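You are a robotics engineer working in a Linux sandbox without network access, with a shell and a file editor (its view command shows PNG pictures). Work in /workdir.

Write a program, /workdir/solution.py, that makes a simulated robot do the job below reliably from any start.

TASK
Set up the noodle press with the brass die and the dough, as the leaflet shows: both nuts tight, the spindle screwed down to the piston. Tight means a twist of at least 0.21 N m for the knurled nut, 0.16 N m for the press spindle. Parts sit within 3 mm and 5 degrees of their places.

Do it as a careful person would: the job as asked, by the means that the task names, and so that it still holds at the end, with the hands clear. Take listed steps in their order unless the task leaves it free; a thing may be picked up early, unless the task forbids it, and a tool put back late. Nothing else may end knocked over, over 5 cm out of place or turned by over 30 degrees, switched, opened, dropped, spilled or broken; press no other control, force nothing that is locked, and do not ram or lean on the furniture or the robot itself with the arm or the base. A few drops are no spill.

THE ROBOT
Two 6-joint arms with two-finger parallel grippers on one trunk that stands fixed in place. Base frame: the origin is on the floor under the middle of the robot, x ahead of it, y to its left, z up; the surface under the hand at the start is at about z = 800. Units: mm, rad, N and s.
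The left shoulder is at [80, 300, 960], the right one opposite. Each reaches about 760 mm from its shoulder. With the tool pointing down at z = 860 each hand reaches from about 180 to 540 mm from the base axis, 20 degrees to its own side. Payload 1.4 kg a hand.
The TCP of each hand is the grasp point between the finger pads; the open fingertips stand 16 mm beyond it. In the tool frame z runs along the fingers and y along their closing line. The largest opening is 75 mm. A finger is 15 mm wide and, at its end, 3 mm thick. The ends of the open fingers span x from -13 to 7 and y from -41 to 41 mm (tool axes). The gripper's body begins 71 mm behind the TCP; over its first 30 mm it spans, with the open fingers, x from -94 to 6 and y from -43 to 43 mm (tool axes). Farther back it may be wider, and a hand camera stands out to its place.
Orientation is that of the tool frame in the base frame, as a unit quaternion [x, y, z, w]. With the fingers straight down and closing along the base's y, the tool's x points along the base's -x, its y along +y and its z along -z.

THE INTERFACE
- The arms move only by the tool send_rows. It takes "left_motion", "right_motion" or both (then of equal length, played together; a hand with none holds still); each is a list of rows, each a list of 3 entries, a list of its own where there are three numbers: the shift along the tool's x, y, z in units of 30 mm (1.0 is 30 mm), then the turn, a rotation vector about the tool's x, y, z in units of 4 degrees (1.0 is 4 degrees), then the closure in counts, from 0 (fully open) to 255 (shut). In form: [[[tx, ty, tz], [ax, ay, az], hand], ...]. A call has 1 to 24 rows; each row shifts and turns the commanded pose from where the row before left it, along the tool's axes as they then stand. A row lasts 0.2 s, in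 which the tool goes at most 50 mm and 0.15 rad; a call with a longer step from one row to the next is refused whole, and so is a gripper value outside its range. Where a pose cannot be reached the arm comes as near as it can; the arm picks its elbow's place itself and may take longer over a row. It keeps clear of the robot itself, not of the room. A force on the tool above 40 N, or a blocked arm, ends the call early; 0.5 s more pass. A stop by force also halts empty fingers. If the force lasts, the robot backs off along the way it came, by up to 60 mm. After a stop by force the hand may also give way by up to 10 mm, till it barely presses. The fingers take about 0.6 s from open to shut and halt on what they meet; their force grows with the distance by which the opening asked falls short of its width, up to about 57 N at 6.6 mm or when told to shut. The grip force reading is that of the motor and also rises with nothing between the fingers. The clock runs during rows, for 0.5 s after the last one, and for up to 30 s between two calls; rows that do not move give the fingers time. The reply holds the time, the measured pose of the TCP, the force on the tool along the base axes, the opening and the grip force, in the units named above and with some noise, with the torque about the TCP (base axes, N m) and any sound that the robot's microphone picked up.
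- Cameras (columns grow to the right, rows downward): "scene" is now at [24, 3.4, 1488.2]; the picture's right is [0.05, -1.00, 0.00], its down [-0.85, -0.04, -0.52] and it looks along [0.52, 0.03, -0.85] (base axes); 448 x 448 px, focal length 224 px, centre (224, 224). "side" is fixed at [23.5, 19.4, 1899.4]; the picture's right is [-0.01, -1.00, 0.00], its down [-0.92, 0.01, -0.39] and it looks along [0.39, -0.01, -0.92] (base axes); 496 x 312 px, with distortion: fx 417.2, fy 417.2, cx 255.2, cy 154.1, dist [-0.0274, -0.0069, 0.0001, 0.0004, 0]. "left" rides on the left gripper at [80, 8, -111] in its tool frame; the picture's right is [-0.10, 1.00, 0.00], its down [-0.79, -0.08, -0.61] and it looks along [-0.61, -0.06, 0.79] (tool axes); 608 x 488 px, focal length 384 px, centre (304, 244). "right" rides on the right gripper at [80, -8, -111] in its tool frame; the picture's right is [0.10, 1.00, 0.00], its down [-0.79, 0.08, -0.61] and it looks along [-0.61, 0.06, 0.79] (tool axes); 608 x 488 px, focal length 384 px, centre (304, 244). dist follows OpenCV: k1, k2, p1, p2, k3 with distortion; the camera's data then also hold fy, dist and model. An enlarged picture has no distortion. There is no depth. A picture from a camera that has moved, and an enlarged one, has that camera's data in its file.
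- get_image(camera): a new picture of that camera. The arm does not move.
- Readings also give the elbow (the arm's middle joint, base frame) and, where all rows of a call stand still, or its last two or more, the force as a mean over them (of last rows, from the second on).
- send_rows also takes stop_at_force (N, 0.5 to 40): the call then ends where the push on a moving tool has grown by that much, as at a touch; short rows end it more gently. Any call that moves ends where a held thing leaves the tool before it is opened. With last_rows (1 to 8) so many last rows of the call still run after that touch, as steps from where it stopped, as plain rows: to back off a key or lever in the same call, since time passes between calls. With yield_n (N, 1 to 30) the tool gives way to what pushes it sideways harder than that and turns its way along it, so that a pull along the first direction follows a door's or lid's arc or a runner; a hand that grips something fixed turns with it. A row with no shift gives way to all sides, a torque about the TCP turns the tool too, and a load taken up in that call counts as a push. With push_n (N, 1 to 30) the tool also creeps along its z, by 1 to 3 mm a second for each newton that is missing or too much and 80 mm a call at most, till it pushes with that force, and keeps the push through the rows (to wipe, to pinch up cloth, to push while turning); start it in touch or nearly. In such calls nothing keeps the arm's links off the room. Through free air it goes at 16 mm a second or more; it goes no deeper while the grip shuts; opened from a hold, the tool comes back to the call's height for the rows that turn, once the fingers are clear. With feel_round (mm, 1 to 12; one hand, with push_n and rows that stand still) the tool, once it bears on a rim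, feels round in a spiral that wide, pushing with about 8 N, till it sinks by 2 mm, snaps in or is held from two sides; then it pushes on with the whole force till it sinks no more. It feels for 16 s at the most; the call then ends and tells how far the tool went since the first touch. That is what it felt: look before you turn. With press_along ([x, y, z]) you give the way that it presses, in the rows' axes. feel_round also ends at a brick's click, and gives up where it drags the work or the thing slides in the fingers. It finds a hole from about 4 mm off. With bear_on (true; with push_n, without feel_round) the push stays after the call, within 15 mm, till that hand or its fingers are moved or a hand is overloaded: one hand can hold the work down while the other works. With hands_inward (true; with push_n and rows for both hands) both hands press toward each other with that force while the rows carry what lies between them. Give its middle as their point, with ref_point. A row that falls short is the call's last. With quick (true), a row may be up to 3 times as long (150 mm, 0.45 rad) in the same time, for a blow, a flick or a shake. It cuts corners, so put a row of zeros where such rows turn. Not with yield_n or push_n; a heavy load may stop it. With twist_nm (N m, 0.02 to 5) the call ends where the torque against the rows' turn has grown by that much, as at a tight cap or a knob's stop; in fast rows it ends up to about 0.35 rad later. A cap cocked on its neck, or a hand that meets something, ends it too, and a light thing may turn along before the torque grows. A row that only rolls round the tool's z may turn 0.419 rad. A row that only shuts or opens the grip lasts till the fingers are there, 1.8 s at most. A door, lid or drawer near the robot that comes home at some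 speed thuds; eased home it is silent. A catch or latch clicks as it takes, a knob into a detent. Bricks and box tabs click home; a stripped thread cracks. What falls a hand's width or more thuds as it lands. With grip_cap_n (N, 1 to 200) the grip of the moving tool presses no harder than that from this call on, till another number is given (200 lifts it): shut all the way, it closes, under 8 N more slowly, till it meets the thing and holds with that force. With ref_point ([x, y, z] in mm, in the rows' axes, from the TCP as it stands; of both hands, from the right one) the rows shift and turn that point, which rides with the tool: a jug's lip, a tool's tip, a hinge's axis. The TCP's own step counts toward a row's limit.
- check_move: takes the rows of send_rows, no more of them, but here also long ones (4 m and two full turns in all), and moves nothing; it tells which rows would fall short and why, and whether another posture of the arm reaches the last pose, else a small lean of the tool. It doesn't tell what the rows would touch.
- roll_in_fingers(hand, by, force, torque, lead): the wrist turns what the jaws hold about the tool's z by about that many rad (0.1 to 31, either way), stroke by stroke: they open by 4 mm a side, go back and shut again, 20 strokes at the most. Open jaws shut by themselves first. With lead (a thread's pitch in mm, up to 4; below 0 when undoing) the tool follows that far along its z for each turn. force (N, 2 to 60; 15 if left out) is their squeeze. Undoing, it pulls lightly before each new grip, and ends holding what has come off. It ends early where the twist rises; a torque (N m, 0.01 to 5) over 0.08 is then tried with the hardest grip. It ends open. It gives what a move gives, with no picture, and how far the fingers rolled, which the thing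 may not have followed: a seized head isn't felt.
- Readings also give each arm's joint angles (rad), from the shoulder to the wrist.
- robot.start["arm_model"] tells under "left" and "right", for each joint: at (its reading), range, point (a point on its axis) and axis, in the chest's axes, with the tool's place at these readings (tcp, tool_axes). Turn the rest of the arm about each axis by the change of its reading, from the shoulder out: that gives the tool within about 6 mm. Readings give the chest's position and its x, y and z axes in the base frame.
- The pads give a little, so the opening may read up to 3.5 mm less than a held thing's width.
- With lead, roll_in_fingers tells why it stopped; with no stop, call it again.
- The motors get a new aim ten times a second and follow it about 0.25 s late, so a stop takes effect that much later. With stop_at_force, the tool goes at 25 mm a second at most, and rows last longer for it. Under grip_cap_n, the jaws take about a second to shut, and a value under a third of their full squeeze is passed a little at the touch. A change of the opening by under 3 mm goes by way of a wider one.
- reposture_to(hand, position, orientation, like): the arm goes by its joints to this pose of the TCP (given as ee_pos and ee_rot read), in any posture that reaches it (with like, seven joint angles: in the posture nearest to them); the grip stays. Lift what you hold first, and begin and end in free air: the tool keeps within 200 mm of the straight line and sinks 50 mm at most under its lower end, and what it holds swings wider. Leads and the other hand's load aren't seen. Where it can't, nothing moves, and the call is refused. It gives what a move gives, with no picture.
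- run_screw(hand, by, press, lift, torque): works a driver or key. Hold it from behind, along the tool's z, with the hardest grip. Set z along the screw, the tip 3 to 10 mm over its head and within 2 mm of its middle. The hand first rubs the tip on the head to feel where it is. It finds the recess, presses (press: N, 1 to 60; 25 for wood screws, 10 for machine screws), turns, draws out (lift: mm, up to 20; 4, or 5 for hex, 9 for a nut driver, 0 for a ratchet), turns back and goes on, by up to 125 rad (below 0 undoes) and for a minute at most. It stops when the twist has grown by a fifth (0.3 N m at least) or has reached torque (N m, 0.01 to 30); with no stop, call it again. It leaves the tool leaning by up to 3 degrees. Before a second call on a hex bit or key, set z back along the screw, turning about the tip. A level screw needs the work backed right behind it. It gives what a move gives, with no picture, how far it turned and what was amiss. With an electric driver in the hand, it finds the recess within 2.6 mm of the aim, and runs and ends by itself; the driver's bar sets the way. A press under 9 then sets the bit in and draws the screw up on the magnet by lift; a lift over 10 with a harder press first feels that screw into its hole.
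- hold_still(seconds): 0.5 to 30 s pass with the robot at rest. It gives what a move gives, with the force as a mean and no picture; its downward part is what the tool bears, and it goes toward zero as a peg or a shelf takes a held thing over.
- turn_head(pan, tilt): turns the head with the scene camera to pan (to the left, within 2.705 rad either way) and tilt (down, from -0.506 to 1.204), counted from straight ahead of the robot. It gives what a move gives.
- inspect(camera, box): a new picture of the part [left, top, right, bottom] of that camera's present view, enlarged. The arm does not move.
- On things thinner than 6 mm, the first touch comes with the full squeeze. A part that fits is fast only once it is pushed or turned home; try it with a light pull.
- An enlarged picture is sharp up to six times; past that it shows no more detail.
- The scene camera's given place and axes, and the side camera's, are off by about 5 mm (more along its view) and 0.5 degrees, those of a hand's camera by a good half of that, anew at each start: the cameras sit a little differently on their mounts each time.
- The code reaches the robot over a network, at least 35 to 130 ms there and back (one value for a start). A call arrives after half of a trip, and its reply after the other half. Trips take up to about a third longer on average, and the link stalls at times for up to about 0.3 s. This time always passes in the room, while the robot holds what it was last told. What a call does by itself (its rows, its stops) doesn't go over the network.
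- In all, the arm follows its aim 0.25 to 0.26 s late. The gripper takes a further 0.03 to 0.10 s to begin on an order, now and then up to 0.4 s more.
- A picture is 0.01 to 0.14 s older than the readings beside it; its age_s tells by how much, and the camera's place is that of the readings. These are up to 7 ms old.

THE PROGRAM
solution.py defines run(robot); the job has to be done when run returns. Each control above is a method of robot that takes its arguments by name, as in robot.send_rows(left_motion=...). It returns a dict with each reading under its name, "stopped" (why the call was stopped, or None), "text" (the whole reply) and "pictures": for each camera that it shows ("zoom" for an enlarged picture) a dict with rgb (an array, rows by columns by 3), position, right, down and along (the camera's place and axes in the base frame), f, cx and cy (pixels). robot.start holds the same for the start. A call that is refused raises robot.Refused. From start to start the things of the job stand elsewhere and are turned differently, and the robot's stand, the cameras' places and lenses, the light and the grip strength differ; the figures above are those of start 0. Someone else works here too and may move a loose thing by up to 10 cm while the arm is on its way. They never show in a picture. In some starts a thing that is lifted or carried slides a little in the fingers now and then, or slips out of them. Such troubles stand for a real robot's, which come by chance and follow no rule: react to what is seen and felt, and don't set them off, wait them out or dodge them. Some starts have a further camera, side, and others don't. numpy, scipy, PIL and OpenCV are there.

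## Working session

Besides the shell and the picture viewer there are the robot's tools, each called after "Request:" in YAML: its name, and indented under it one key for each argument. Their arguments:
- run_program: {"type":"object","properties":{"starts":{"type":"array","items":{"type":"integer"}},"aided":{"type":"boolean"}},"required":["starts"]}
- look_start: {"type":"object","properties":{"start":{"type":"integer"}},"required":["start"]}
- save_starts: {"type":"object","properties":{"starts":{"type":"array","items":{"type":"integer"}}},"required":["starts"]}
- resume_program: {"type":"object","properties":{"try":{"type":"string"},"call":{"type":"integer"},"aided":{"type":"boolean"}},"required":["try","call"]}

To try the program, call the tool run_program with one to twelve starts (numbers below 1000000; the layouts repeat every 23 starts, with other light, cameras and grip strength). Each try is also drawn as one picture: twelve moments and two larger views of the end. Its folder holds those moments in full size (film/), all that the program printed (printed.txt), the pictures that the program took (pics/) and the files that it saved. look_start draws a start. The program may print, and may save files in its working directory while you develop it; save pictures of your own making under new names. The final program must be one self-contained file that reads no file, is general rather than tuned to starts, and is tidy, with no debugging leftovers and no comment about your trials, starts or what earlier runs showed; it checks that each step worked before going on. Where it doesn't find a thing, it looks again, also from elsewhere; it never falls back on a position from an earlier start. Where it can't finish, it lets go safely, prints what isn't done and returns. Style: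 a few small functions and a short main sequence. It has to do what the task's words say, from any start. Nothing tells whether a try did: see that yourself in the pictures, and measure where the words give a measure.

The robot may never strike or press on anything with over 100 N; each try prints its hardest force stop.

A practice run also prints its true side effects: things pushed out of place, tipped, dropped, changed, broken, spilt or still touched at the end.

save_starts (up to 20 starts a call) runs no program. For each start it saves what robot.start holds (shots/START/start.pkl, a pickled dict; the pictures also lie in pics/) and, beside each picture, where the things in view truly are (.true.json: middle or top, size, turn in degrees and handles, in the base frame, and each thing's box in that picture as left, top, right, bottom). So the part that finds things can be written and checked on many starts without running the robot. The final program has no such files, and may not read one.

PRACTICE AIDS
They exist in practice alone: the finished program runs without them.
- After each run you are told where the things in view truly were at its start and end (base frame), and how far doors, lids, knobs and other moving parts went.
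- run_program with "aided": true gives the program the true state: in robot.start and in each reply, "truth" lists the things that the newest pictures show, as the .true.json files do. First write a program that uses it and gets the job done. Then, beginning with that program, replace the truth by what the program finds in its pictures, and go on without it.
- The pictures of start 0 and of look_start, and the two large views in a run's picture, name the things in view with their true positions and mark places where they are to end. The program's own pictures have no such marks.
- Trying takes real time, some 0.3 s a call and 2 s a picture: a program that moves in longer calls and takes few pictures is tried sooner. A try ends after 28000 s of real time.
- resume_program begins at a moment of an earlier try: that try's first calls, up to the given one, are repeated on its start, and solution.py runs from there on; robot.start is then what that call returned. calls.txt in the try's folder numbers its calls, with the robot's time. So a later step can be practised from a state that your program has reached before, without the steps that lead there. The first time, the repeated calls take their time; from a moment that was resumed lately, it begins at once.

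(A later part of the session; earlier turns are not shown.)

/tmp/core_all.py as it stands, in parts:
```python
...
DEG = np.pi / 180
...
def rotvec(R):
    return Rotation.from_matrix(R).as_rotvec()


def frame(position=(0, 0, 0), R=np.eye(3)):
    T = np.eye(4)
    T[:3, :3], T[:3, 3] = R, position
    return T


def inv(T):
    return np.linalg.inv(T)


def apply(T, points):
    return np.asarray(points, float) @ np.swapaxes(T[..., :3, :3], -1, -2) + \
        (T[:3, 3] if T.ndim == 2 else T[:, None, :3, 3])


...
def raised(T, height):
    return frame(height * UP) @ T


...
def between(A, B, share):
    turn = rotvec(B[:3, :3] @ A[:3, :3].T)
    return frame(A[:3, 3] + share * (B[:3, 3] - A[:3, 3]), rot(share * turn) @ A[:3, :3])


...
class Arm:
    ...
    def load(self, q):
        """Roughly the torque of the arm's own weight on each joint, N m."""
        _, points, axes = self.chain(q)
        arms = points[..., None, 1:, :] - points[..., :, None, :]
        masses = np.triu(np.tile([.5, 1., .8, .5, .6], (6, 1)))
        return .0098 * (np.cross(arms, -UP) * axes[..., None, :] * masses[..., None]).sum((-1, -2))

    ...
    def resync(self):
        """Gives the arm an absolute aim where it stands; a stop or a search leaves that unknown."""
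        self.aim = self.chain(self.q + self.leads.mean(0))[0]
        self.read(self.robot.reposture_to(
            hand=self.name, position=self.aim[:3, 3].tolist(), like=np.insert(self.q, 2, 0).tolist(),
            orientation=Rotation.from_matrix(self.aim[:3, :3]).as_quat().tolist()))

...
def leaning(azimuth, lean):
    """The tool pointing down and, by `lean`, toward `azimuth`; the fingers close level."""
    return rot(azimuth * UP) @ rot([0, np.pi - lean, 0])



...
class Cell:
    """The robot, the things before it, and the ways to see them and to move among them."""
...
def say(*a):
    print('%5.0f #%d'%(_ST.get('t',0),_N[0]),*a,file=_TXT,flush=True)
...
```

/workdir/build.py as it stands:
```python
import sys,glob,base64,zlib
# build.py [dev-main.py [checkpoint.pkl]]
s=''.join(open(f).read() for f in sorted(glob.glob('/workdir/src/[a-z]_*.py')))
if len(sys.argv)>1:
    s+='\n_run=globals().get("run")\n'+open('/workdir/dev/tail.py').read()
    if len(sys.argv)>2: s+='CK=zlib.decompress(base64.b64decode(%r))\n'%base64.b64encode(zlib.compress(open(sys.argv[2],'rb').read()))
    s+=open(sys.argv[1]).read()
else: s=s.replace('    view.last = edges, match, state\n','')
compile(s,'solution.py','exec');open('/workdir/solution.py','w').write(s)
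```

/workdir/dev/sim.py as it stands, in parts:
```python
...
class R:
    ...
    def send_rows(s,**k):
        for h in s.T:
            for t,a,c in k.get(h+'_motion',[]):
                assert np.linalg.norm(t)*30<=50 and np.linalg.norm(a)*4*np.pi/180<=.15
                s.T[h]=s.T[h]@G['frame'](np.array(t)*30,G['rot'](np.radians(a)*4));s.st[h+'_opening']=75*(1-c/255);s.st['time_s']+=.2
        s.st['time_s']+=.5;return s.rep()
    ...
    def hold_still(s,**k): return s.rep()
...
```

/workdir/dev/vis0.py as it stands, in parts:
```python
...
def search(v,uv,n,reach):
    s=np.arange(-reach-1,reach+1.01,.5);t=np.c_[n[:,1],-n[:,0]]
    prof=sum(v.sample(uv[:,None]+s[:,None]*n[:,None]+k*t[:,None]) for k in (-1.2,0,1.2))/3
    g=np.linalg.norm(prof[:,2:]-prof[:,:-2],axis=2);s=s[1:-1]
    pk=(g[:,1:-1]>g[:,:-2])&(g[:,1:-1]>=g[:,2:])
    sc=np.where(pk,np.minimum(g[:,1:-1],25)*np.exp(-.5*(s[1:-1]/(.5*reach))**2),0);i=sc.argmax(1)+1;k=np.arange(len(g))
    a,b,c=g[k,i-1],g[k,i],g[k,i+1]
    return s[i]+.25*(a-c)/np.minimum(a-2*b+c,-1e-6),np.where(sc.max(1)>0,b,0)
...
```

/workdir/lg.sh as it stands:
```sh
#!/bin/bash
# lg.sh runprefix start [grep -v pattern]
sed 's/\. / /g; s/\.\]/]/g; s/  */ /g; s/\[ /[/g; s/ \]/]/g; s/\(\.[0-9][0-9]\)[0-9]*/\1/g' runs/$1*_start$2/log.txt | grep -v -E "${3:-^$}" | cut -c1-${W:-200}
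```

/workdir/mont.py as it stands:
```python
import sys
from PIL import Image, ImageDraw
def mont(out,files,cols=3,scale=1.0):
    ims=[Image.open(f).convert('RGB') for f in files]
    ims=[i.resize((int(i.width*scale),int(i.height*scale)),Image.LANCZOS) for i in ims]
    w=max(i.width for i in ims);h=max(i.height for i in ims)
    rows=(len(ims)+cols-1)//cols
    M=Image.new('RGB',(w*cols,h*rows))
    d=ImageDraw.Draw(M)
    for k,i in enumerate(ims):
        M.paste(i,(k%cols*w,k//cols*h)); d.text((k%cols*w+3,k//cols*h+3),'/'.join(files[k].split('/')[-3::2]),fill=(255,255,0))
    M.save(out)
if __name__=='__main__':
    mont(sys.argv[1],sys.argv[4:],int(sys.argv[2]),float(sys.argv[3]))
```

```bash
cd /workdir && W=150 ./lg.sh 014 12 'CHECK|lower' | head -120; for s in 16 18; do echo == $s; W=150 ./lg.sh 014 $s 'CHECK|lower|File|\^\^' ; done
```

```text
 14 #10 fit 0 scene f1093 stand q 0.71 z 1.0 [-6.1 -3.3 2.4]
 14 #10 PLAN die 0.70 left 28.0
 20 #12 fit 1 left f383 stand q 0.72 z 0.9 [2.6 -1.2 -0.3]
 22 #13 grip 75 -> 75.0 0.1 F [-0.9 1.4 -2]
 25 #15 fit 2 left f383 die q 0.56 z 1.0 [-0.4 -0.3 2]
 28 #17 fit 3 left f383 die q 0.58 z 0.9 [0.8 1.2 -0.3]
 32 #19 grip 0 -> 58.8 30.2 F [-0.3 1.8 2]
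 34 #21 fit 4 left f383 die q 0.45 z 0.6 [-0.5 -0.2 0.4]
 38 #23 fit 5 left f383 stand q 0.60 z 2.3 [-1.9 2.3 2.4]
 38 #24 fit 6 left f383 die q 0.54 z 0.8 [-0.5 -0.1 0.2]
 42 #26 fit 7 left f383 die+stand q 0.61 z 1.9 [-0 -0 0.1] [-0.1 0.8 0.5]
 48 #29 line_up 3 1.2 -> 0.9
 48 #30 fit 8 left f383 die+stand q 0.61 z 1.2 [-0 -0 0.1] [-0.2 -0.1 -0.3]
 53 #32 line_up 2 1.1 -> 0.6
 53 #33 fit 9 left f383 die+stand q 0.59 z 1.3 [-0 -0 0] [-0 0.1 -0.3]
 56 #35 fit 10 left f383 die+stand q 0.59 z 1.5 [-0.1 -0.1 0.2] [-0.2 -0.6 0.3]
 56 #35 dip pose [1.05 0.6 83.53] tilt 1.02 [-0.9 1.2 3]
 64 #36 STOP send_rows stopped in row 2 (left hand): it sank and bears again, or is held from two sides; the commanded pose is now the measured one
 65 #37 ["left joints allow a turn about the tool's z of: [0.87, -0.52]", 'the left tool went since the first touch: [-0.8, -1.7, -7.0]', 'stopped in 
 65 #38 fit 11 left f383 die+stand q 0.63 z 1.1 [-0 0.5 -0.2] [0.4 0.3 0.1]
 65 #38 felt pose [2.97 0.52 77.23] tilt 0.48 [-1.5 0.6 -1.3]
 67 #39 grip 75 -> 74.9 0.2 F [-2.8 0.9 -0.4]
 70 #42 fit 12 left f383 stand+die q 0.61 z 2.8 [0.8 -1.4 -1.1] [1.1 -1.7 -0.8]
 70 #43 TRUTH ('press stand', [504.0, 50.0, 895.0], 64.0, 0, [800.0, 990.0]) ('round noodle die', [504.0, 50.0, 889.0], -114.0, 0, [879.0, 900.0])
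 70 #43 PLAN barrel 0.97 left 27.99
 73 #44 grip 75 -> 74.9 0.0 F [-4.8 1.4 -1.7]
 76 #46 fit 13 left f383 barrel q 0.75 z 1.6 [0.3 -2.1 -0.1]
 79 #48 fit 14 left f383 barrel q 0.74 z 2.9 [-0.3 1.1 2.6]
 81 #49 line_up 1 3.7 -> 0.2
 81 #50 fit 15 left f383 barrel q 0.79 z 2.0 [-0.8 -0.3 -0]
 85 #52 grip 0 -> 50.9 40.1 F [-4.9 0.1 1.2]
 87 #54 fit 16 left f383 barrel q 0.84 z 0.8 [0.1 -0.8 -0.6]
 92 #56 fit 17 left f383 stand+die q 0.67 z 2.0 [1.8 2 1.2] [1 1.5 1]
 92 #57 fit 18 left f383 barrel q 0.79 z 0.1 [0 -0 -0.1]
 95 #59 fit 19 left f383 barrel+stand+die q 0.70 z 7.4 [0 -0 -0] [2.4 -0.1 -0.2] [2.3 -0.1 -0.1]
 99 #61 line_up 2 3.5 -> 0.7
 99 #62 fit 20 left f383 barrel+stand+die q 0.68 z 2.1 [0 0 0] [0.2 0 -0.6] [0.1 0 -0.5]
 102 #64 fit 21 left f383 barrel+stand+die q 0.61 z 5.3 [-0 -0.1 -0.2] [-1 -0.1 0.4] [-0.9 -0.1 0.4]
 102 #64 dip pose [1.8 1.22 98.87] tilt 0.85 [-1.7 1.3 1.9]
 106 #65 STOP send_rows stopped in row 2 (left hand): it sank and bears again, or is held from two sides; the commanded pose is now the measured one
 107 #66 ["left joints allow a turn about the tool's z of: [2.09, -1.92]", 'the left tool went since the first touch: [1.6, -0.8, -7.9]', 'stopped in 
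 107 #67 fit 22 left f383 barrel+stand+die q 0.44 z 4.5 [0.4 -1.5 -0.7] [-0.6 0.8 0.1] [-0.5 0.7 0]
 107 #67 felt pose [-4.85 -1.53 88.81] tilt 2.90 [-0.9 -0.7 0.5]
 109 #68 grip 68 -> 67.9 0.1 F [-0.1 0.1 0.1]
 112 #71 fit 23 left f383 stand+die+barrel q 0.74 z 3.1 [-0.9 0.9 -0.4] [-0.9 0.9 -0.5] [-1.3 1 -0.1]
 112 #72 TRUTH ('press stand', [504.0, 50.0, 895.0], 64.0, 0, [800.0, 990.0]) ('press barrel', [504.0, 50.0, 931.0], 133.0, 0, [889.0, 974.0])
 112 #72 PLAN dough 0.95 left 35.00
 115 #73 grip 72 -> 72.1 0.1 F [-0.5 1 -1.6]
 119 #75 fit 24 left f383 dough q 0.75 z 0.4 [-0.6 -0.4 -0.2]
 121 #77 fit 25 left f383 dough q 0.64 z 2.1 [-0.6 0.3 1.9]
 125 #79 line_up 2 3.3 -> 0.6
 125 #80 fit 26 left f383 dough q 0.62 z 1.4 [-0.2 -0.2 -0.4]
 130 #82 grip 0 -> 41.5 11.0 F [-0.9 0.4 2]
 132 #84 fit 27 left f383 dough q 0.69 z 0.8 [-0.5 -0.2 -1.2]
 137 #86 fit 28 left f383 stand+die+barrel q 0.81 z 2.1 [2 -0.2 0] [1.8 -0.2 -0] [1.5 0.1 -0.5]
 137 #87 fit 29 left f383 dough q 0.74 z 0.1 [0 0 -0.1]
 140 #89 fit 30 left f383 dough+stand+die+barrel q 0.74 z 1.1 [-0 -0 0] [-0.1 -0.3 0.3] [-0 -0.3 0.3] [-0.1 -0.3 0.3]
 144 #91 line_up 2 2.3 -> 0.7
 144 #92 fit 31 left f383 dough+stand+die+barrel q 0.77 z 2.0 [-0 0 0] [-0.4 0.2 0.1] [-0.4 0.2 0.1] [-0.4 0.2 0.1]
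 149 #94 line_up 2 1.1 -> 0.1
 149 #95 fit 32 left f383 dough+stand+die+barrel q 0.76 z 1.1 [-0 -0 0] [-0.2 0.2 0.2] [-0.2 0.2 0.2] [-0.2 0.2 0.2]
 152 #97 fit 33 left f383 dough+stand+die+barrel q 0.64 z 2.0 [-0 0 -0] [-0.2 0.2 -0.1] [-0.2 0.2 -0.1] [-0.3 0.2 -0.2]
 152 #97 dip pose [0.32 0.39 163.86] tilt 0.97 [-1.2 0.2 -0.9]
 156 #99 fit 34 left f383 dough+stand+die+barrel q 0.53 z 2.1 [-0 -0 0] [-0.3 -0.2 -0.3] [-0.3 -0.1 -0.4] [-0.1 -0.2 -0.1]
 156 #99 deep pose [0.31 -0.05 141.71] tilt 3.54 [-2.4 1.1 -1.2]
 158 #100 grip 58 -> 58.2 0.0 F [0.2 0 -0.2]
 161 #103 fit 35 left f383 stand+die+barrel+dough q 0.52 z 2.0 [1.6 0.5 -0.3] [1.4 0.5 -0.4] [1.4 0.5 -0.3] [1.4 0.5 -0.4]
 161 #104 TRUTH ('press stand', [504.0, 50.0, 895.0], 64.0, 0, [800.0, 990.0]) ('rice dough roll', [504.0, 48.0, 913.0], -96.0, 0, [889.0, 937.0])
 161 #104 PLAN piston 0.95 left 35.00
 164 #105 grip 46 -> 45.9 0.0 F [-2.5 0.2 -2.4]
 169 #107 fit 36 left f383 piston q 0.57 z 0.8 [1.3 0.9 3.4]
 172 #109 fit 37 left f383 piston q 0.44 z 1.7 [0.3 -1.2 0.1]
 175 #110 line_up 1 2.6 -> 1.4
 175 #111 fit 38 left f383 piston q 0.48 z 1.1 [0.3 -0.1 0.3]
 179 #113 grip 0 -> 14.7 27.3 F [-1.2 -1.1 0.6]
 181 #115 fit 39 left f383 piston q 0.58 z 0.8 [-0.1 -0.8 0]
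 189 #118 fit 40 left f383 stand+die+barrel+dough q 0.58 z 1.7 [-0.3 1.2 1.4] [-0.5 1.1 1.3] [-0.5 1.1 1.3] [-0.5 1.1 1.2]
 189 #119 fit 41 left f383 piston q 0.55 z 0.7 [-0 0.2 -0.7]
 192 #121 fit 42 left f383 piston+stand+die+barrel+dough q 0.58 z 1.4 [-0 0 -0.1] [0.3 -0.2 0.4] [0.3 -0.2 0.3] [0.3 -0.2 0.4] [0.3 -0.2 0.3]
 197 #123 line_up 2 2.3 -> 0.8
 197 #124 fit 43 left f383 piston+stand+die+barrel+dough q 0.58 z 2.9 [-0 0 -0] [0.7 -0.5 -0.5] [0.6 -0.5 -0.4] [0.6 -0.5 -0.4] [0.6 -0.5 -0.4]
 200 #126 fit 44 left f383 piston+stand+die+barrel+dough q 0.49 z 1.5 [-0.1 -0.1 -0.4] [-0.4 -0.4 -0] [-0.3 -0.4 0] [-0.3 -0.4 0.1] [-0.3 -0.4 0]
 200 #126 dip pose [0.66 0.2 165.46] tilt 0.84 [-1.1 0.9 -0.1]
 203 #128 fit 45 left f383 piston+stand+die+barrel+dough q 0.44 z 2.0 [-0 0.1 -0] [-0.3 0.5 0.1] [-0.3 0.5 0] [-0.2 0.5 0.1] [-0.2 0.5 0]
 203 #128 deep pose [0.82 0.13 154.13] tilt 2.16 [-1.6 1.8 -0.6]
 205 #129 grip 32 -> 31.7 0.1 F [-1.7 -0.1 -0.2]
 209 #132 fit 46 left f383 stand+die+barrel+dough+piston q 0.60 z 2.1 [1.4 -0 -0.5] [1.3 -0 -0.6] [1.3 -0 -0.5] [1.3 -0 -0.6] [1.5 -0 -0.5]
 209 #133 TRUTH ('press stand', [504.0, 50.0, 895.0], 64.0, 0, [800.0, 990.0]) ('press piston', [505.0, 49.0, 954.0], -65.0, 0, [937.0, 971.0])
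 209 #133 PLAN yoke 0.95 left 35.00
 212 #134 grip 56 -> 56.0 0.0 F [0.1 0.1 0]
 215 #136 fit 47 left f383 yoke q 0.71 z 1.1 [0.5 1.5 0.8]
 218 #138 fit 48 left f383 yoke q 0.68 z 1.4 [0.1 1.3 0.9]
 223 #140 line_up 2 2.3 -> 1.4
 223 #141 fit 49 left f383 yoke q 0.66 z 1.9 [0.6 -0 -0.4]
 230 #145 grip 0 -> 25.2 41.9 F [-1 0.3 2.5]
 232 #147 fit 50 left f383 yoke q 0.70 z 0.8 [-0.4 -0.5 -0]
 238 #149 fit 51 left f383 stand+die+barrel+dough+piston q 0.55 z 3.4 [4.2 1.8 1.5] [4 1.8 1.2] [4 1.8 1.2] [4 1.8 1.2] [3.3 1.3 1.3]
 238 #150 fit 52 left f383 yoke q 0.68 z 0.4 [-0.1 0.1 -0.5]
 242 #152 fit 53 left f383 yoke+stand+die+barrel+dough+piston q 0.61 z 1.1 [0 -0 0] [0.2 -0 0.2] [0.1 -0 0.2] [0.1 -0 0.2] [0.1 -0 0.2] [0.1 0 0.1]
 250 #156 line_up 4 5.9 -> 0.9
 250 #157 fit 54 left f383 yoke+stand+die+barrel+dough+piston q 0.59 z 7.4 [0 -0 0] [-2.9 -0.1 -1] [-2.8 -0.1 -0.9] [-2.8 -0 -0.9] [-2.8 -0.1 -0.9] [-
 256 #160 line_up 3 3.2 -> 0.3
 256 #161 fit 55 left f383 yoke+stand+die+barrel+dough+piston q 0.61 z 0.9 [0 0 0] [-0 0.2 -0] [-0 0.2 -0.1] [-0 0.2 -0.1] [-0 0.2 -0.1] [-0.1 0.2 -0.
 260 #163 fit 56 left f383 yoke+stand+die+barrel+dough+piston q 0.54 z 3.3 [0 -0 -0] [0.6 -0.2 -0.2] [0.5 -0.1 -0.1] [0.5 -0.1 -0.1] [0.5 -0.1 -0.1] [
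 260 #163 dip pose [-0.03 0.8 178.52] tilt 1.20 [-1.2 1.9 -3]
 262 #165 fit 57 left f383 yoke+stand+die+barrel+dough+piston q 0.56 z 2.9 [-0 -0.1 0.1] [0.5 -0.2 -0.2] [0.4 -0.1 -0.2] [0.3 -0.1 -0.1] [0.4 -0.1 -0.
 262 #165 deep pose [-0.01 1.01 174.1] tilt 1.76 [-0.8 0.6 -1.6]
 264 #166 grip 42 -> 42.3 0.0 F [-3.4 3.3 -1.9]
 267 #169 fit 58 left f383 stand+die+barrel+dough+piston+yoke q 0.63 z 1.9 [-0.3 2 0.6] [-0.2 1.9 0.3] [-0.2 1.9 0.2] [-0.2 1.9 0.2] [-0.1 1.9 0.1] [-
 267 #170 TRUTH ('press stand', [504.0, 50.0, 895.0], 64.0, 0, [800.0, 990.0]) ('press yoke', [505.0, 50.0, 984.0], -116.0, 0, [975.0, 993.0])
== 16
 14 #10 fit 0 scene f1091 stand q 0.59 z 1.3 [-0.5 -4.1 -1.1]
 14 #10 PLAN yoke 0.95 left 35.00
 20 #12 fit 1 left f383 stand q 0.68 z 1.5 [7.1 -14.3 -1.7]
 23 #13 grip 56 -> 55.7 0.0 F [-1.4 0.2 -1.4]
 27 #15 fit 2 left f383 yoke q 0.51 z 2.0 [-0.6 11.3 -2.1]
 30 #17 fit 3 left f383 yoke q 0.59 z 1.5 [1.2 0.7 0.2]
 34 #19 grip 0 -> 27.4 45.8 F [-2.6 5.8 0]
 36 #21 fit 4 left f383 yoke q 0.65 z 1.1 [0.1 -0.7 -1.5]
 43 #23 fit 5 left f383 stand q 0.00 z -1.0 [0 0 0]
 43 #23 Traceback (most recent call last):
 try: dev(Spy(robot))
 install(cell,'yoke')
 insert(cell, arm, part, spot)
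 raise Failed(f'the {part.name} or the stand is not where it was')
<run_path>.Failed: the yoke or the stand is not where it was

== 18
 14 #10 fit 0 scene f1034 stand q 0.71 z 2.8 [2.3 0.7 17.1]
 14 #10 PLAN yoke 0.95 left 35.00
 20 #12 fit 1 left f383 stand q 0.57 z 0.8 [-10 8.4 5.1]
 22 #13 grip 56 -> 56.2 0.1 F [-2.5 1.7 -3.4]
 26 #15 fit 2 left f383 yoke q 0.45 z 1.0 [-2.9 4.4 1.4]
 29 #17 fit 3 left f383 yoke q 0.49 z 1.8 [1.7 -0.4 1.5]
 33 #19 line_up 2 2.2 -> 0.3
 33 #20 fit 4 left f383 yoke q 0.51 z 1.4 [0.1 0.3 0.2]
 42 #27 grip 0 -> 0.0 38.6 F [-0.7 3.9 0.9]
 42 #27 FAILED the grip on the yoke missed
 49 #30 REFIND yoke [267.09 -220.47 798.88] [266.0, -220.0, 809.0] 0
 49 #30 PLAN yoke 0.97 left 27.99
 51 #31 grip 56 -> 55.1 0.0 F [-1.3 -1.7 -1.8]
 59 #34 fit 5 left f383 yoke q 0.57 z 1.3 [-0.4 0.9 4.3]
 62 #36 fit 6 left f383 yoke q 0.57 z 1.0 [-0.7 -1.1 -0.3]
 72 #43 grip 0 -> 24.2 49.3 F [1.6 0.1 5.1]
 74 #45 fit 7 left f383 yoke q 0.51 z 0.9 [-0.6 -0.9 0.1]
 77 #46 STOP send_rows stopped in row 7 (left hand): the held thing left the tool; the commanded pose is now the measured one
 77 #46 SOUND thud None
 77 #47 Traceback (most recent call last):
 try: dev(Spy(robot))
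 install(cell,'yoke')
 insert(cell, arm, part, spot)
 cell.travel(arm, arm.above(readings(arm, tool(touch)), 40))
 raise Failed(f'the {arm.name} hand met something on its way')
<run_path>.Failed: the left hand met something on its way
```

```bash
cd /workdir && W=260 ./lg.sh 014 7 'CHECK|lower|File|\^\^'
```

```text
 15 #10 fit 0 scene f1089 stand q 0.73 z 1.5 [-10.6 6.3 -2.3]
 15 #10 PLAN die 0.16 left 46.0
 22 #12 fit 1 left f383 stand q 0.54 z 2.0 [-14.3 2.6 4.2]
 25 #13 grip 75 -> 75.0 0.1 F [-2.2 1.6 -2.4]
 28 #15 fit 2 left f383 die q 0.45 z 2.6 [1.7 -4 3.9]
 32 #17 fit 3 left f383 die q 0.38 z 2.3 [-2.2 0.3 0.4]
 36 #19 line_up 2 2.4 -> 0.3
 36 #20 fit 4 left f383 die q 0.39 z 2.7 [-0.9 -0.2 0.3]
 40 #22 grip 0 -> 58.1 34.4 F [0.1 0.4 2.7]
 42 #24 fit 5 left f383 die q 0.43 z 1.2 [-0.2 -0.9 0.1]
 48 #26 fit 6 left f383 stand q 0.37 z 4.0 [5.7 2.7 1.3]
 48 #27 fit 7 left f383 die q 0.39 z 0.3 [-0.3 -0 -0]
 52 #29 fit 8 left f383 die+stand q 0.44 z 1.8 [0 0 -0.2] [-0.1 -0.3 -0.7]
 62 #34 line_up 5 1.7 -> 1.0
 62 #35 fit 9 left f383 die+stand q 0.42 z 2.2 [-0 0 -0.1] [-0.2 0.5 -0.1]
 66 #37 fit 10 left f383 die+stand q 0.44 z 3.8 [-0.6 0 -0.2] [-0.8 -0.7 0.2]
 66 #37 dip pose [-1.5 0.66 83.82] tilt 0.19 [-1.7 0.6 1.9]
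 76 #39 ["left joints allow a turn about the tool's z of: [1.57, -2.44]", 'the left tool went since the first touch: [-8.2, 6.8, 0.1]']
 76 #40 fit 11 left f383 die+stand q 0.46 z 3.9 [-0.1 -0 0.4] [1.3 1.3 0.2]
 76 #40 felt pose [-4.49 8.18 84.45] tilt 1.73 [-1.7 1 -0.6]
 78 #42 fit 12 left f383 die+stand q 0.44 z 6.6 [-0 -0 0.1] [0.1 1.7 0.8]
 87 #46 line_up 4 9.4 -> 0.8
 87 #47 fit 13 left f383 die+stand q 0.42 z 4.7 [-0 -0 0] [0.5 -1.2 -1.3]
 90 #48 line_up 1 1.9 -> 0.8
 90 #49 fit 14 left f383 die+stand q 0.44 z 1.5 [-0 -0 -0] [-0.2 0.1 0.3]
 92 #51 fit 15 left f383 die+stand q 0.43 z 3.4 [-0 0.2 -0.3] [-0.9 -1.2 -0.1]
 92 #51 dip pose [0.36 0.31 85.26] tilt 2.74 [-3.9 2.4 1.2]
 113 #53 ["left joints allow a turn about the tool's z of: [1.57, -2.44]", 'the left tool went since the first touch: [0.4, -4.8, -3.4]']
 113 #54 fit 16 left f383 die+stand q 0.42 z 4.4 [0.2 1.5 -0.1] [2.1 1.5 0.7]
 113 #54 felt pose [0.59 -10.7 85.32] tilt 8.18 [-0.4 -0.6 -1.6]
 115 #56 fit 17 left f383 die+stand q 0.43 z 5.8 [-0 -0 -0.1] [0.2 1.5 1.1]
 133 #65 line_up 9 10.6 -> 7.3
 133 #66 fit 18 left f383 die+stand q 0.44 z 5.2 [0 0 -0.1] [0.5 -2 -2.9]
 151 #75 line_up 9 8.9 -> 7.3
 151 #76 fit 19 left f383 die+stand q 0.32 z 3.3 [-0 -0 0] [-1.4 -0.1 -0.2]
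 168 #85 line_up 9 7.7 -> 3.5
 168 #86 fit 20 left f383 die+stand q 0.19 z 3.0 [0 0 0] [0 0 0]
 168 #86 Traceback (most recent call last):
 try: dev(Spy(robot))
 for n in ('die','barrel','dough','piston','yoke'): install(cell,n)
 insert(cell, arm, part, spot)
 home_in(cell, arm, lambda: tool(touch), apply(part.value, holes), [part, *cell.press()], .7)
 raise Failed(f'the {parts[0].name} is not where it was')
<run_path>.Failed: the die is not where it was
```

```bash
cd /workdir && python3 mont.py v/a.png 4 0.6 runs/014_start16/f004.jpg runs/014_start16/f005.jpg runs/014_start18/f00[4-7].jpg runs/014_start12/f05[1678].jpg runs/014_start7/f0{06,10}.jpg; W=150 ./lg.sh 014 18 | grep lower;  W=150 ./lg.sh 014 12 | grep lower
```

```text
 40 #26 lower 6 [-0.8 -3.3 11.2]
 70 #42 lower 6 [-2.3 -1.2 4.7]
 30 #18 lower 1 [-0.8 -0.9 0.3]
 84 #51 lower 1 [1.1 -0.3 0.4]
 128 #81 lower 1 [0.7 -0.2 1.7]
 177 #112 lower 1 [1.2 -1.6 2.1]
 228 #144 lower 3 [-1.6 0.9 -0.7]
```

View /workdir/v/a.png

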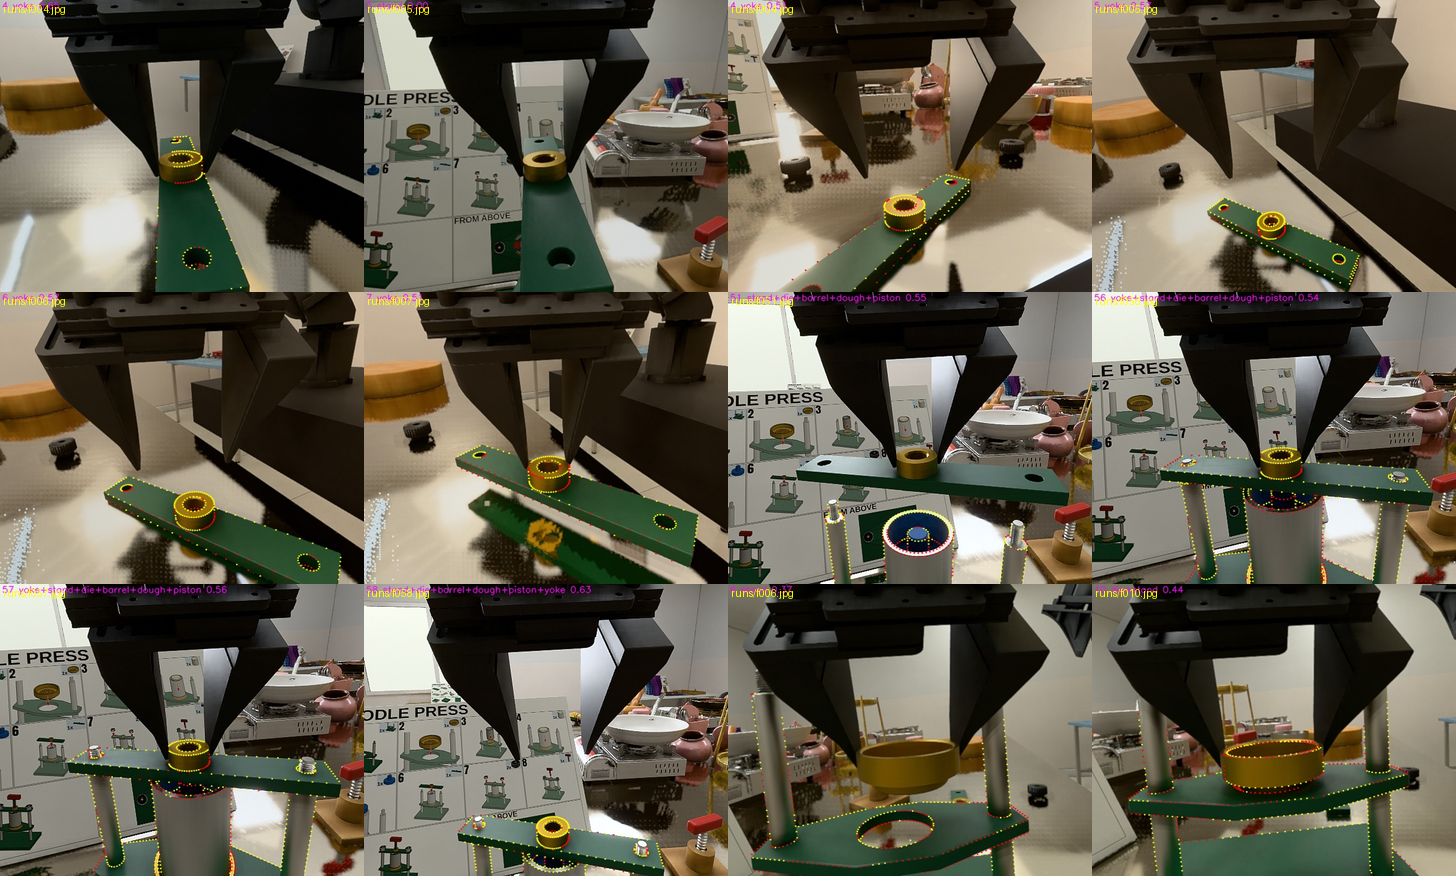

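```bash
cd /workdir && awk '$1>=17 && $1<=43' runs/014_start18/joints.txt | cut -d' ' -f1-17 | column -t; python3 - <<'EOF'
import pickle,numpy as np
st=pickle.load(open('shots/18/start.pkl','rb'));print(np.array(st['arm_model']['left']['range']).T, st['arm_model']['left']['point'])
EOF
```

```text
[[-2.58309 -1.53589  0.       0.03491 -1.53589  0.03491 -2.05949]
 [ 3.01942  2.05949  0.       3.05433  1.53589  3.10669  2.05949]] [[60.0, 300.0, -40.9], [80.0, 299.9, 0.0], [80.0, 299.9, 0.0], [197.6, 299.4, 236.4], [439.3, 298.3, 164.1], [479.9, 298.1, 90.7], [440.9, 298.8, 54.9]]bash: column: command not found
```

```bash
cd /workdir && ls runs/014_start18/film runs/014_start18 | head -60; grep -n . runs/014_start18/calls.txt | sed -n 19,28p | cut -c1-300
```

```text
runs/014_start18:
calls.txt
f000.jpg
f001.jpg
f002.jpg
f003.jpg
f004.jpg
f005.jpg
f006.jpg
f007.jpg
film
film.png
joints.txt
log.txt
pics
printed.txt
s001.pkl
s002.pkl
s003.pkl
s004.pkl
s005.pkl
s006.pkl
s007.pkl
solution.py

runs/014_start18/film:
00_0s.png
01_2s.png
02_14s.png
03_14s.png
04_20s.png
05_31s.png
06_37s.png
07_49s.png
08_57s.png
09_62s.png
10_74s.png
11_77s.png
19:19 33.1 s send_rows
20:20 33.2 s get_image
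21:21 35.1 s send_rows
22:22 36.1 s send_rows
23:23 37.1 s send_rows
24:24 38.0 s send_rows
25:25 39.0 s send_rows
26:26 40.4 s send_rows
27:27 41.5 s send_rows
28:28 47.4 s send_rows
```

```bash
cd /workdir && awk '$1>=17 && $1<=43' runs/014_start18/joints.txt | cut -d' ' -f1-17; python3 mont.py v/a.png 3 0.8 runs/014_start18/film/{05,06,09,10,11}*.png
```

```text
18 1 1.2879 0.9792 0.9357 0.7957 2.0708 0.8389 1.2885 0.9758 0.9343 0.7764 2.046 0.84 -0.9 0.9 0.3
19 1 1.2883 0.9769 0.9355 0.7759 2.0753 0.8388 1.2893 0.9756 0.9349 0.775 2.0561 0.8399 -0.6 -0.7 0.0
21 1 1.2889 1.0505 0.9309 0.7795 2.0619 0.8404 1.2894 0.9972 0.9353 0.7753 2.056 0.8399 -0.7 0.5 0.8
22 1 1.2892 1.0593 0.9365 0.7748 2.06 0.8387 1.2897 0.9975 0.9355 0.7754 2.0561 0.8399 -0.3 0.1 1.8
23 1 1.2895 1.0694 0.9366 0.7749 2.0601 0.8387 1.2909 1.0003 0.9358 0.7756 2.0555 0.84 -0.2 1.2 0.2
24 1 1.2907 1.0781 0.9369 0.7751 2.0595 0.8388 1.2914 1.0005 0.9358 0.7756 2.0563 0.84 0.3 0.9 0.8
25 1 1.2912 1.0865 0.937 0.7751 2.0603 0.8387 1.2914 1.0011 0.9354 0.776 2.0565 0.8399 -0.9 1.4 1.1
26 1 1.2912 1.091 0.9366 0.7754 2.0605 0.8387 1.2912 1.0023 0.9354 0.7753 2.0561 0.8397 0.0 1.6 0.7
27 1 1.2912 1.091 0.9366 0.7754 2.0605 0.8387 1.2905 1.0066 0.9353 0.7756 2.0558 0.8398 -0.7 3.9 0.9
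29 1 -0.8604 -0.0593 1.6675 1.1556 1.5477 -0.0264 -0.9084 -0.0468 1.6995 1.1404 1.4973 -0.0509 -2.1 -1.9 -2.0
31 1 -0.8604 -0.0593 1.6675 1.1556 1.5477 -0.0264 -0.9056 -0.0445 1.6981 1.1406 1.4971 -0.051 -1.3 -1.7 -1.8
33 1 1.0961 0.8723 0.9768 0.9384 1.1958 -0.8042 1.0903 0.7861 1.0026 0.9489 1.1975 -0.7869 -2.0 3.9 -1.4
35 1 1.1625 1.1073 0.7788 0.8428 1.2479 -0.6967 1.1533 1.0193 0.8033 0.8662 1.2233 -0.7051 -2.4 5.1 -0.4
37 1 1.1595 1.1534 0.7963 0.8625 1.2362 -0.7026 1.1545 1.0669 0.8036 0.8643 1.2219 -0.7054 -1.3 3.3 0.4
38 1 1.1597 1.1544 0.7998 0.8636 1.2325 -0.7042 1.1545 1.0679 0.8025 0.8655 1.2204 -0.7055 -1.5 3.4 -0.9
39 1 1.1596 1.1568 0.7987 0.8648 1.231 -0.7044 1.1547 1.0679 0.8031 0.8643 1.2204 -0.7054 -1.1 3.6 0.7
40 1 1.1598 1.1585 0.7993 0.8636 1.2309 -0.7043 1.1549 1.0683 0.8031 0.864 1.2203 -0.7054 -1.4 4.0 0.7
41 1 1.1601 1.1604 0.7993 0.8633 1.2309 -0.7043 1.1553 1.0684 0.8032 0.8641 1.2202 -0.7053 0.5 1.7 -0.1
42 1 1.1605 1.1621 0.7995 0.8634 1.2308 -0.7042 1.1554 1.0688 0.8033 0.8639 1.2199 -0.7052 -0.2 0.0 1.8
43 1 1.1605 1.1621 0.7995 0.8634 1.2308 -0.7042 1.1559 1.0689 0.803 0.8634 1.2219 -0.7053 1.6 0.1 5.1
```

View /workdir/v/a.png

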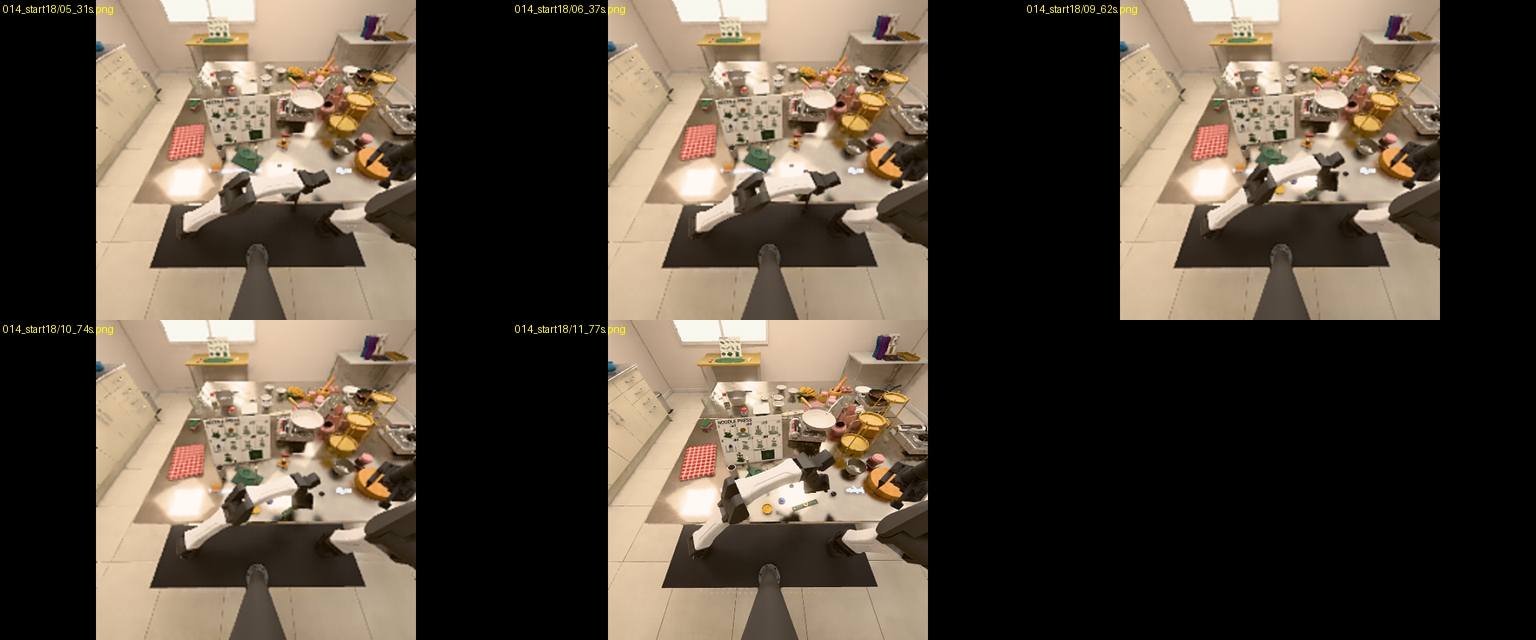

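```bash
cd /workdir && cp solution.py /tmp/sol_bak.py && cat > solution.py <<'EOF'
import numpy as np
from scipy.spatial.transform import Rotation as R
def run(robot):
    r=robot.hold_still(seconds=.5)
    M=R.from_quat(r['left_ee_rot']).as_matrix();d=M.T@np.array([0,0,-8.])/30
    rows=[[d.tolist(),[0,0,0],64]]*5
    print(robot.check_move(left_motion=rows))
    r=robot.send_rows(left_motion=rows);print(r['text']);print({k:v for k,v in r.items() if k not in('text','pictures','truth')})
EOF
```

```text
(no output)
```

Request:
resume_program:
  try: "014_start18"
  call: 20

```text
start 18: the program ran to its end; ended at 36 s after 3 calls; force stops 0; side effects: none; picture: runs/015_start18/film.png
truly, at the start (base frame, mm): press stand middle [467.0, 61.0, 895.0], turned 61.0 degrees; round noodle die middle [260.0, 8.0, 810.0], turned -76.0 degrees; press barrel middle [512.0, 236.0, 842.0], turned 33.0 degrees; rice dough roll middle [225.0, 131.0, 824.0], turned -164.0 degrees; press piston middle [311.0, -81.0, 817.0], turned -157.0 degrees; press yoke middle [266.0, -220.0, 809.0], turned -59.0 degrees; knurled nut middle [413.0, -150.0, 808.0], turned 96.0 degrees; knurled nut middle [354.0, -405.0, 808.0], turned -25.0 degrees; press spindle middle [607.0, -200.0, 854.0], turned -100.0 degrees; dough board middle [410.0, 260.0, 804.0], turned -86.0 degrees; flat noodle die middle [300.0, 155.0, 810.0], turned -90.0 degrees; spindle block middle [607.0, -200.0, 822.0], turned -115.0 degrees; steel bowl middle [540.0, -595.0, 830.0], turned 90.0 degrees; tea towel middle [650.0, 518.0, 803.0]; leaflet middle [717.0, 111.0, 933.0], turned -82.0 degrees
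truly, at the end (base frame, mm): press stand middle [467.0, 61.0, 895.0], turned 61.0 degrees; round noodle die middle [260.0, 8.0, 810.0], turned -76.0 degrees; press barrel middle [512.0, 236.0, 842.0], turned 33.0 degrees; rice dough roll middle [225.0, 131.0, 824.0], turned -164.0 degrees; press piston middle [311.0, -81.0, 817.0], turned -157.0 degrees; press yoke middle [266.0, -220.0, 809.0], turned -59.0 degrees; knurled nut middle [413.0, -150.0, 808.0], turned 96.0 degrees; knurled nut middle [354.0, -405.0, 808.0], turned -25.0 degrees; press spindle middle [607.0, -200.0, 854.0], turned -100.0 degrees; spindle block middle [607.0, -200.0, 822.0], turned -115.0 degrees; steel bowl middle [540.0, -595.0, 830.0], turned 90.0 degrees; round chopping block middle [420.0, -760.0, 825.0], turned 90.0 degrees; flat noodle die middle [300.0, 155.0, 810.0], turned -90.0 degrees
{'stopped': None, 'text': "left hand would fall short: row 4, 5 (row 4: the arm would meet the robot's body; short by 7.0 mm and 0.0 rad; no clear posture reaches the last pose from here; it does with the tool turned by [-0.07, 0.227, -0.122] rad about the base axes)", 'left hand would fall short': "row 4, 5 (row 4: the arm would meet the robot's body; short by 7.0 mm and 0.0 rad; no clear posture reaches the last pose from here; it does with the tool turned by [-0.07, 0.227, -0.122] rad about the base axes)", 'pictures': {}}
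time_s: 35.7
left_ee_pos: [264.7, -232.1, 845.3]
left_ee_rot: [0.157, 0.933, -0.08, 0.313]
left_ft_force: [1.4, -1.0, 0.7]
left_ft_torque: [0.03, 0.06, -0.04]
left_opening: 56.0
left_gripper_force: 0.0
left_joint angles: [1.29, 0.981, 0.0, 0.977, 0.721, 2.059, 0.84]
left_elbow: [124.0, 69.8, 1107.1]
left hand out of reach, approached as far as the arm can: row 4 (row 4: the arm would meet the robot's body; short by 7.0 mm and 0.0 rad)
right_ee_pos: [246.1, -518.3, 1048.3]
right_ee_rot: [0.415, 0.885, -0.092, 0.192]
right_ft_force: [1.3, -1.6, 1.2]
right_ft_torque: [-0.06, -0.01, 0.06]
right_opening: 75.0
right_gripper_force: 0.0
right_joint angles: [-0.862, -0.141, 0.0, 1.696, 1.157, 1.58, 0.014]
right_elbow: [50.7, -286.4, 1220.9]
left joints allow a turn about the tool's z of: [1.396, -1.222]
chest position: [-0.0, -0.0, 960.0]
chest axes: [[1.0, 0.0, 0.0], [0.0, 1.0, 0.0], [0.0, 0.0, 1.0]]
head pan, tilt: [0.0, 1.002]
{'stopped': None, 'time_s': 35.7, 'left_ee_pos': [264.7, -232.1, 845.3], 'left_ee_rot': [0.157, 0.933, -0.08, 0.313], 'left_ft_force': [1.4, -1.0, 0.7], 'left_ft_torque': [0.03, 0.06, -0.04], 'left_opening': 56.0, 'left_gripper_force': 0.0, 'left_joint angles': [1.29, 0.981, 0.0, 0.977, 0.721, 2.059, 0.84], 'left_elbow': [124.0, 69.8, 1107.1], 'left hand out of reach, approached as far as the arm can': "row 4 (row 4: the arm would meet the robot's body; short by 7.0 mm and 0.0 rad)", 'right_ee_pos': [246.1, -518.3, 1048.3], 'right_ee_rot': [0.415, 0.885, -0.092, 0.192], 'right_ft_force': [1.3, -1.6, 1.2], 'right_ft_torque': [-0.06, -0.01, 0.06], 'right_opening': 75.0, 'right_gripper_force': 0.0, 'right_joint angles': [-0.862, -0.141, 0.0, 1.696, 1.157, 1.58, 0.014], 'right_elbow': [50.7, -286.4, 1220.9], "left joints allow a turn about the tool's z of":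 [1.396, -1.222], 'chest position': [-0.0, -0.0, 960.0], 'chest axes': [[1.0, 0.0, 0.0], [0.0, 1.0, 0.0], [0.0, 0.0, 1.0]], 'head pan, tilt': [0.0, 1.002]}
```

```bash
cd /workdir && python3 mont.py v/a.png 2 1.7 shots/0/pics/000_scene.png shots/0/pics/000_side.png; cat shots/0/pics/000_scene.json; echo; cat shots/0/pics/000_side.json
```

```text
{"position": [24.0, 3.4, 1488.2], "right": [0.0482, -0.9988, 0.0], "down": [-0.8526, -0.0412, -0.5209], "along": [0.5203, 0.0251, -0.8536], "f": 223.8, "cx": 224.0, "cy": 224.0, "age_s": 0.033}
{"position": [23.5, 19.4, 1899.4], "right": [-0.0135, -0.9999, 0.0], "down": [-0.9201, 0.0124, -0.3914], "along": [0.3914, -0.0053, -0.9202], "f": 417.2, "cx": 255.2, "cy": 154.1, "fy": 417.2, "dist": [-0.0274, -0.0069, 0.0001, 0.0004, 0], "model": "radial", "age_s": 0.031}
```

View /workdir/v/a.png

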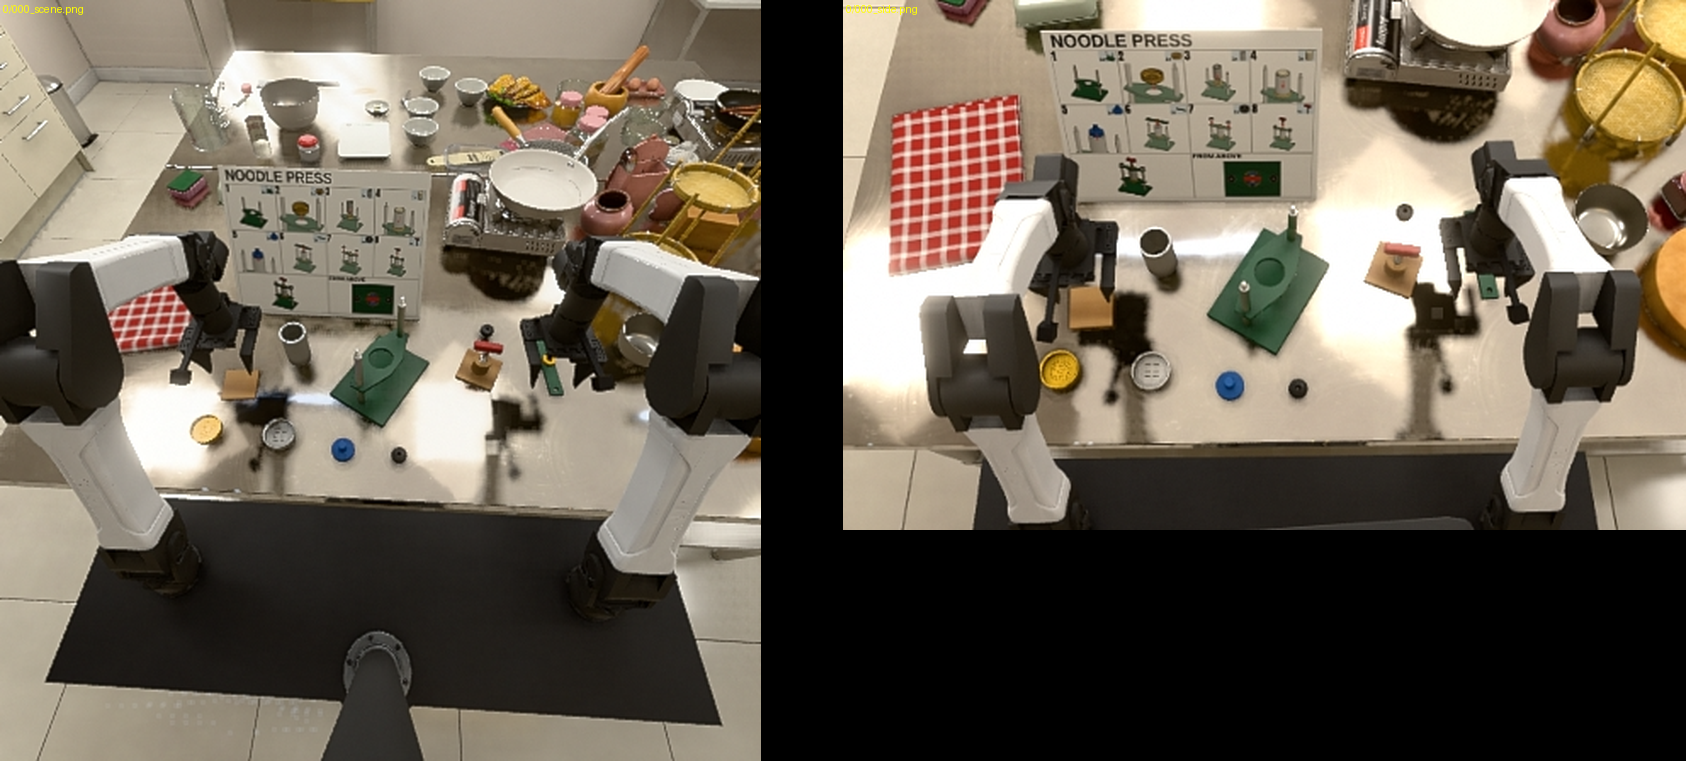

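```bash
cd /workdir && cat > dev/m5.py <<'EOF'
def dev(robot):
    import re
    cell=Cell(robot);arm=cell.arms[0];arm.resync()
    def probe(T0,T1):
        P=[T0]+[between(T0,T1,k/22) for k in range(1,23)];rows=[];last=arm.aim
        for T in [raised(T0,30)]+P:
            st=inv(last)@T;last=T;rows.append([(st[:3,3]/30).tolist(),(rotvec(st[:3,:3])/(4*DEG)).tolist(),0])
        t=robot.check_move(left_motion=rows)['text'];m=re.search(r'row (\d+): ([^;]*)',t)
        if not m: return 'free'
        T=P[max(int(m[1])-2,0)];return m[1],m[2][-16:],T[:3,3].round(),'cam',apply(T,(80,8,-111)).round(),'rear',apply(T,(-42,0,-135)).round()
    for lean in (20,35,50):
        for x in (220,250,280,300,320,340):
            R=leaning(0,lean*DEG);say(lean,x,probe(frame((x,0,940),R),frame((x,0,808),R)))
    for az in (-90,-45):
        for x in (190,220,250):
            R=leaning(az*DEG,35*DEG);say('az',az,x,probe(frame((x,-50,940),R),frame((x,-50,808),R)))
    for y in (150,300,420):
        for x in (220,260,300):
            R=leaning(np.arctan2(y-300,x-60),20*DEG);say('y',y,x,probe(frame((x,y,940),R),frame((x,y,808),R)))
EOF
python3 build.py dev/m5.py
```

```text
(no output)
```

Request:
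run_program:
  starts: [0]
  aided: true

```text
start 0: the program ran to its end; ended at 5 s after 36 calls; force stops 0; side effects: none; picture: runs/016_start0/film.png
truly, at the start (base frame, mm): press stand middle [435.0, 19.0, 895.0], turned 149.0 degrees; round noodle die middle [303.0, 348.0, 810.0], turned 173.0 degrees; press barrel middle [490.0, 199.0, 842.0], turned 77.0 degrees; press piston middle [277.0, 82.0, 817.0], turned 92.0 degrees; press yoke middle [499.0, -337.0, 809.0], turned 4.0 degrees; knurled nut middle [575.0, -213.0, 808.0], turned 35.0 degrees; knurled nut middle [271.0, -23.0, 808.0], turned -75.0 degrees; press spindle middle [470.0, -188.0, 854.0], turned -99.0 degrees; dough board middle [410.0, 310.0, 804.0], turned -86.0 degrees; spindle block middle [470.0, -188.0, 822.0], turned -114.0 degrees; flat noodle die middle [300.0, 205.0, 810.0], turned -90.0 degrees; steel bowl middle [540.0, -545.0, 830.0], turned 90.0 degrees; leaflet middle [699.0, 147.0, 933.0], turned -90.0 degrees; tea towel middle [650.0, 568.0, 803.0]; round chopping block middle [420.0, -710.0, 825.0], turned 90.0 degrees
truly, at the end (base frame, mm): press stand middle [435.0, 19.0, 895.0], turned 149.0 degrees; round noodle die middle [303.0, 348.0, 810.0], turned 173.0 degrees; press barrel middle [490.0, 199.0, 842.0], turned 77.0 degrees; press piston middle [277.0, 82.0, 817.0], turned 92.0 degrees; press yoke middle [499.0, -337.0, 809.0], turned 4.0 degrees; knurled nut middle [575.0, -213.0, 808.0], turned 35.0 degrees; knurled nut middle [271.0, -23.0, 808.0], turned -75.0 degrees; press spindle middle [470.0, -188.0, 854.0], turned -99.0 degrees; dough board middle [410.0, 310.0, 804.0], turned -86.0 degrees; spindle block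 middle [470.0, -188.0, 822.0], turned -114.0 degrees; flat noodle die middle [300.0, 205.0, 810.0], turned -90.0 degrees; steel bowl middle [540.0, -545.0, 830.0], turned 90.0 degrees; leaflet middle [699.0, 147.0, 933.0], turned -90.0 degrees; tea towel middle [650.0, 568.0, 803.0]; round chopping block middle [420.0, -710.0, 825.0], turned 90.0 degrees
```

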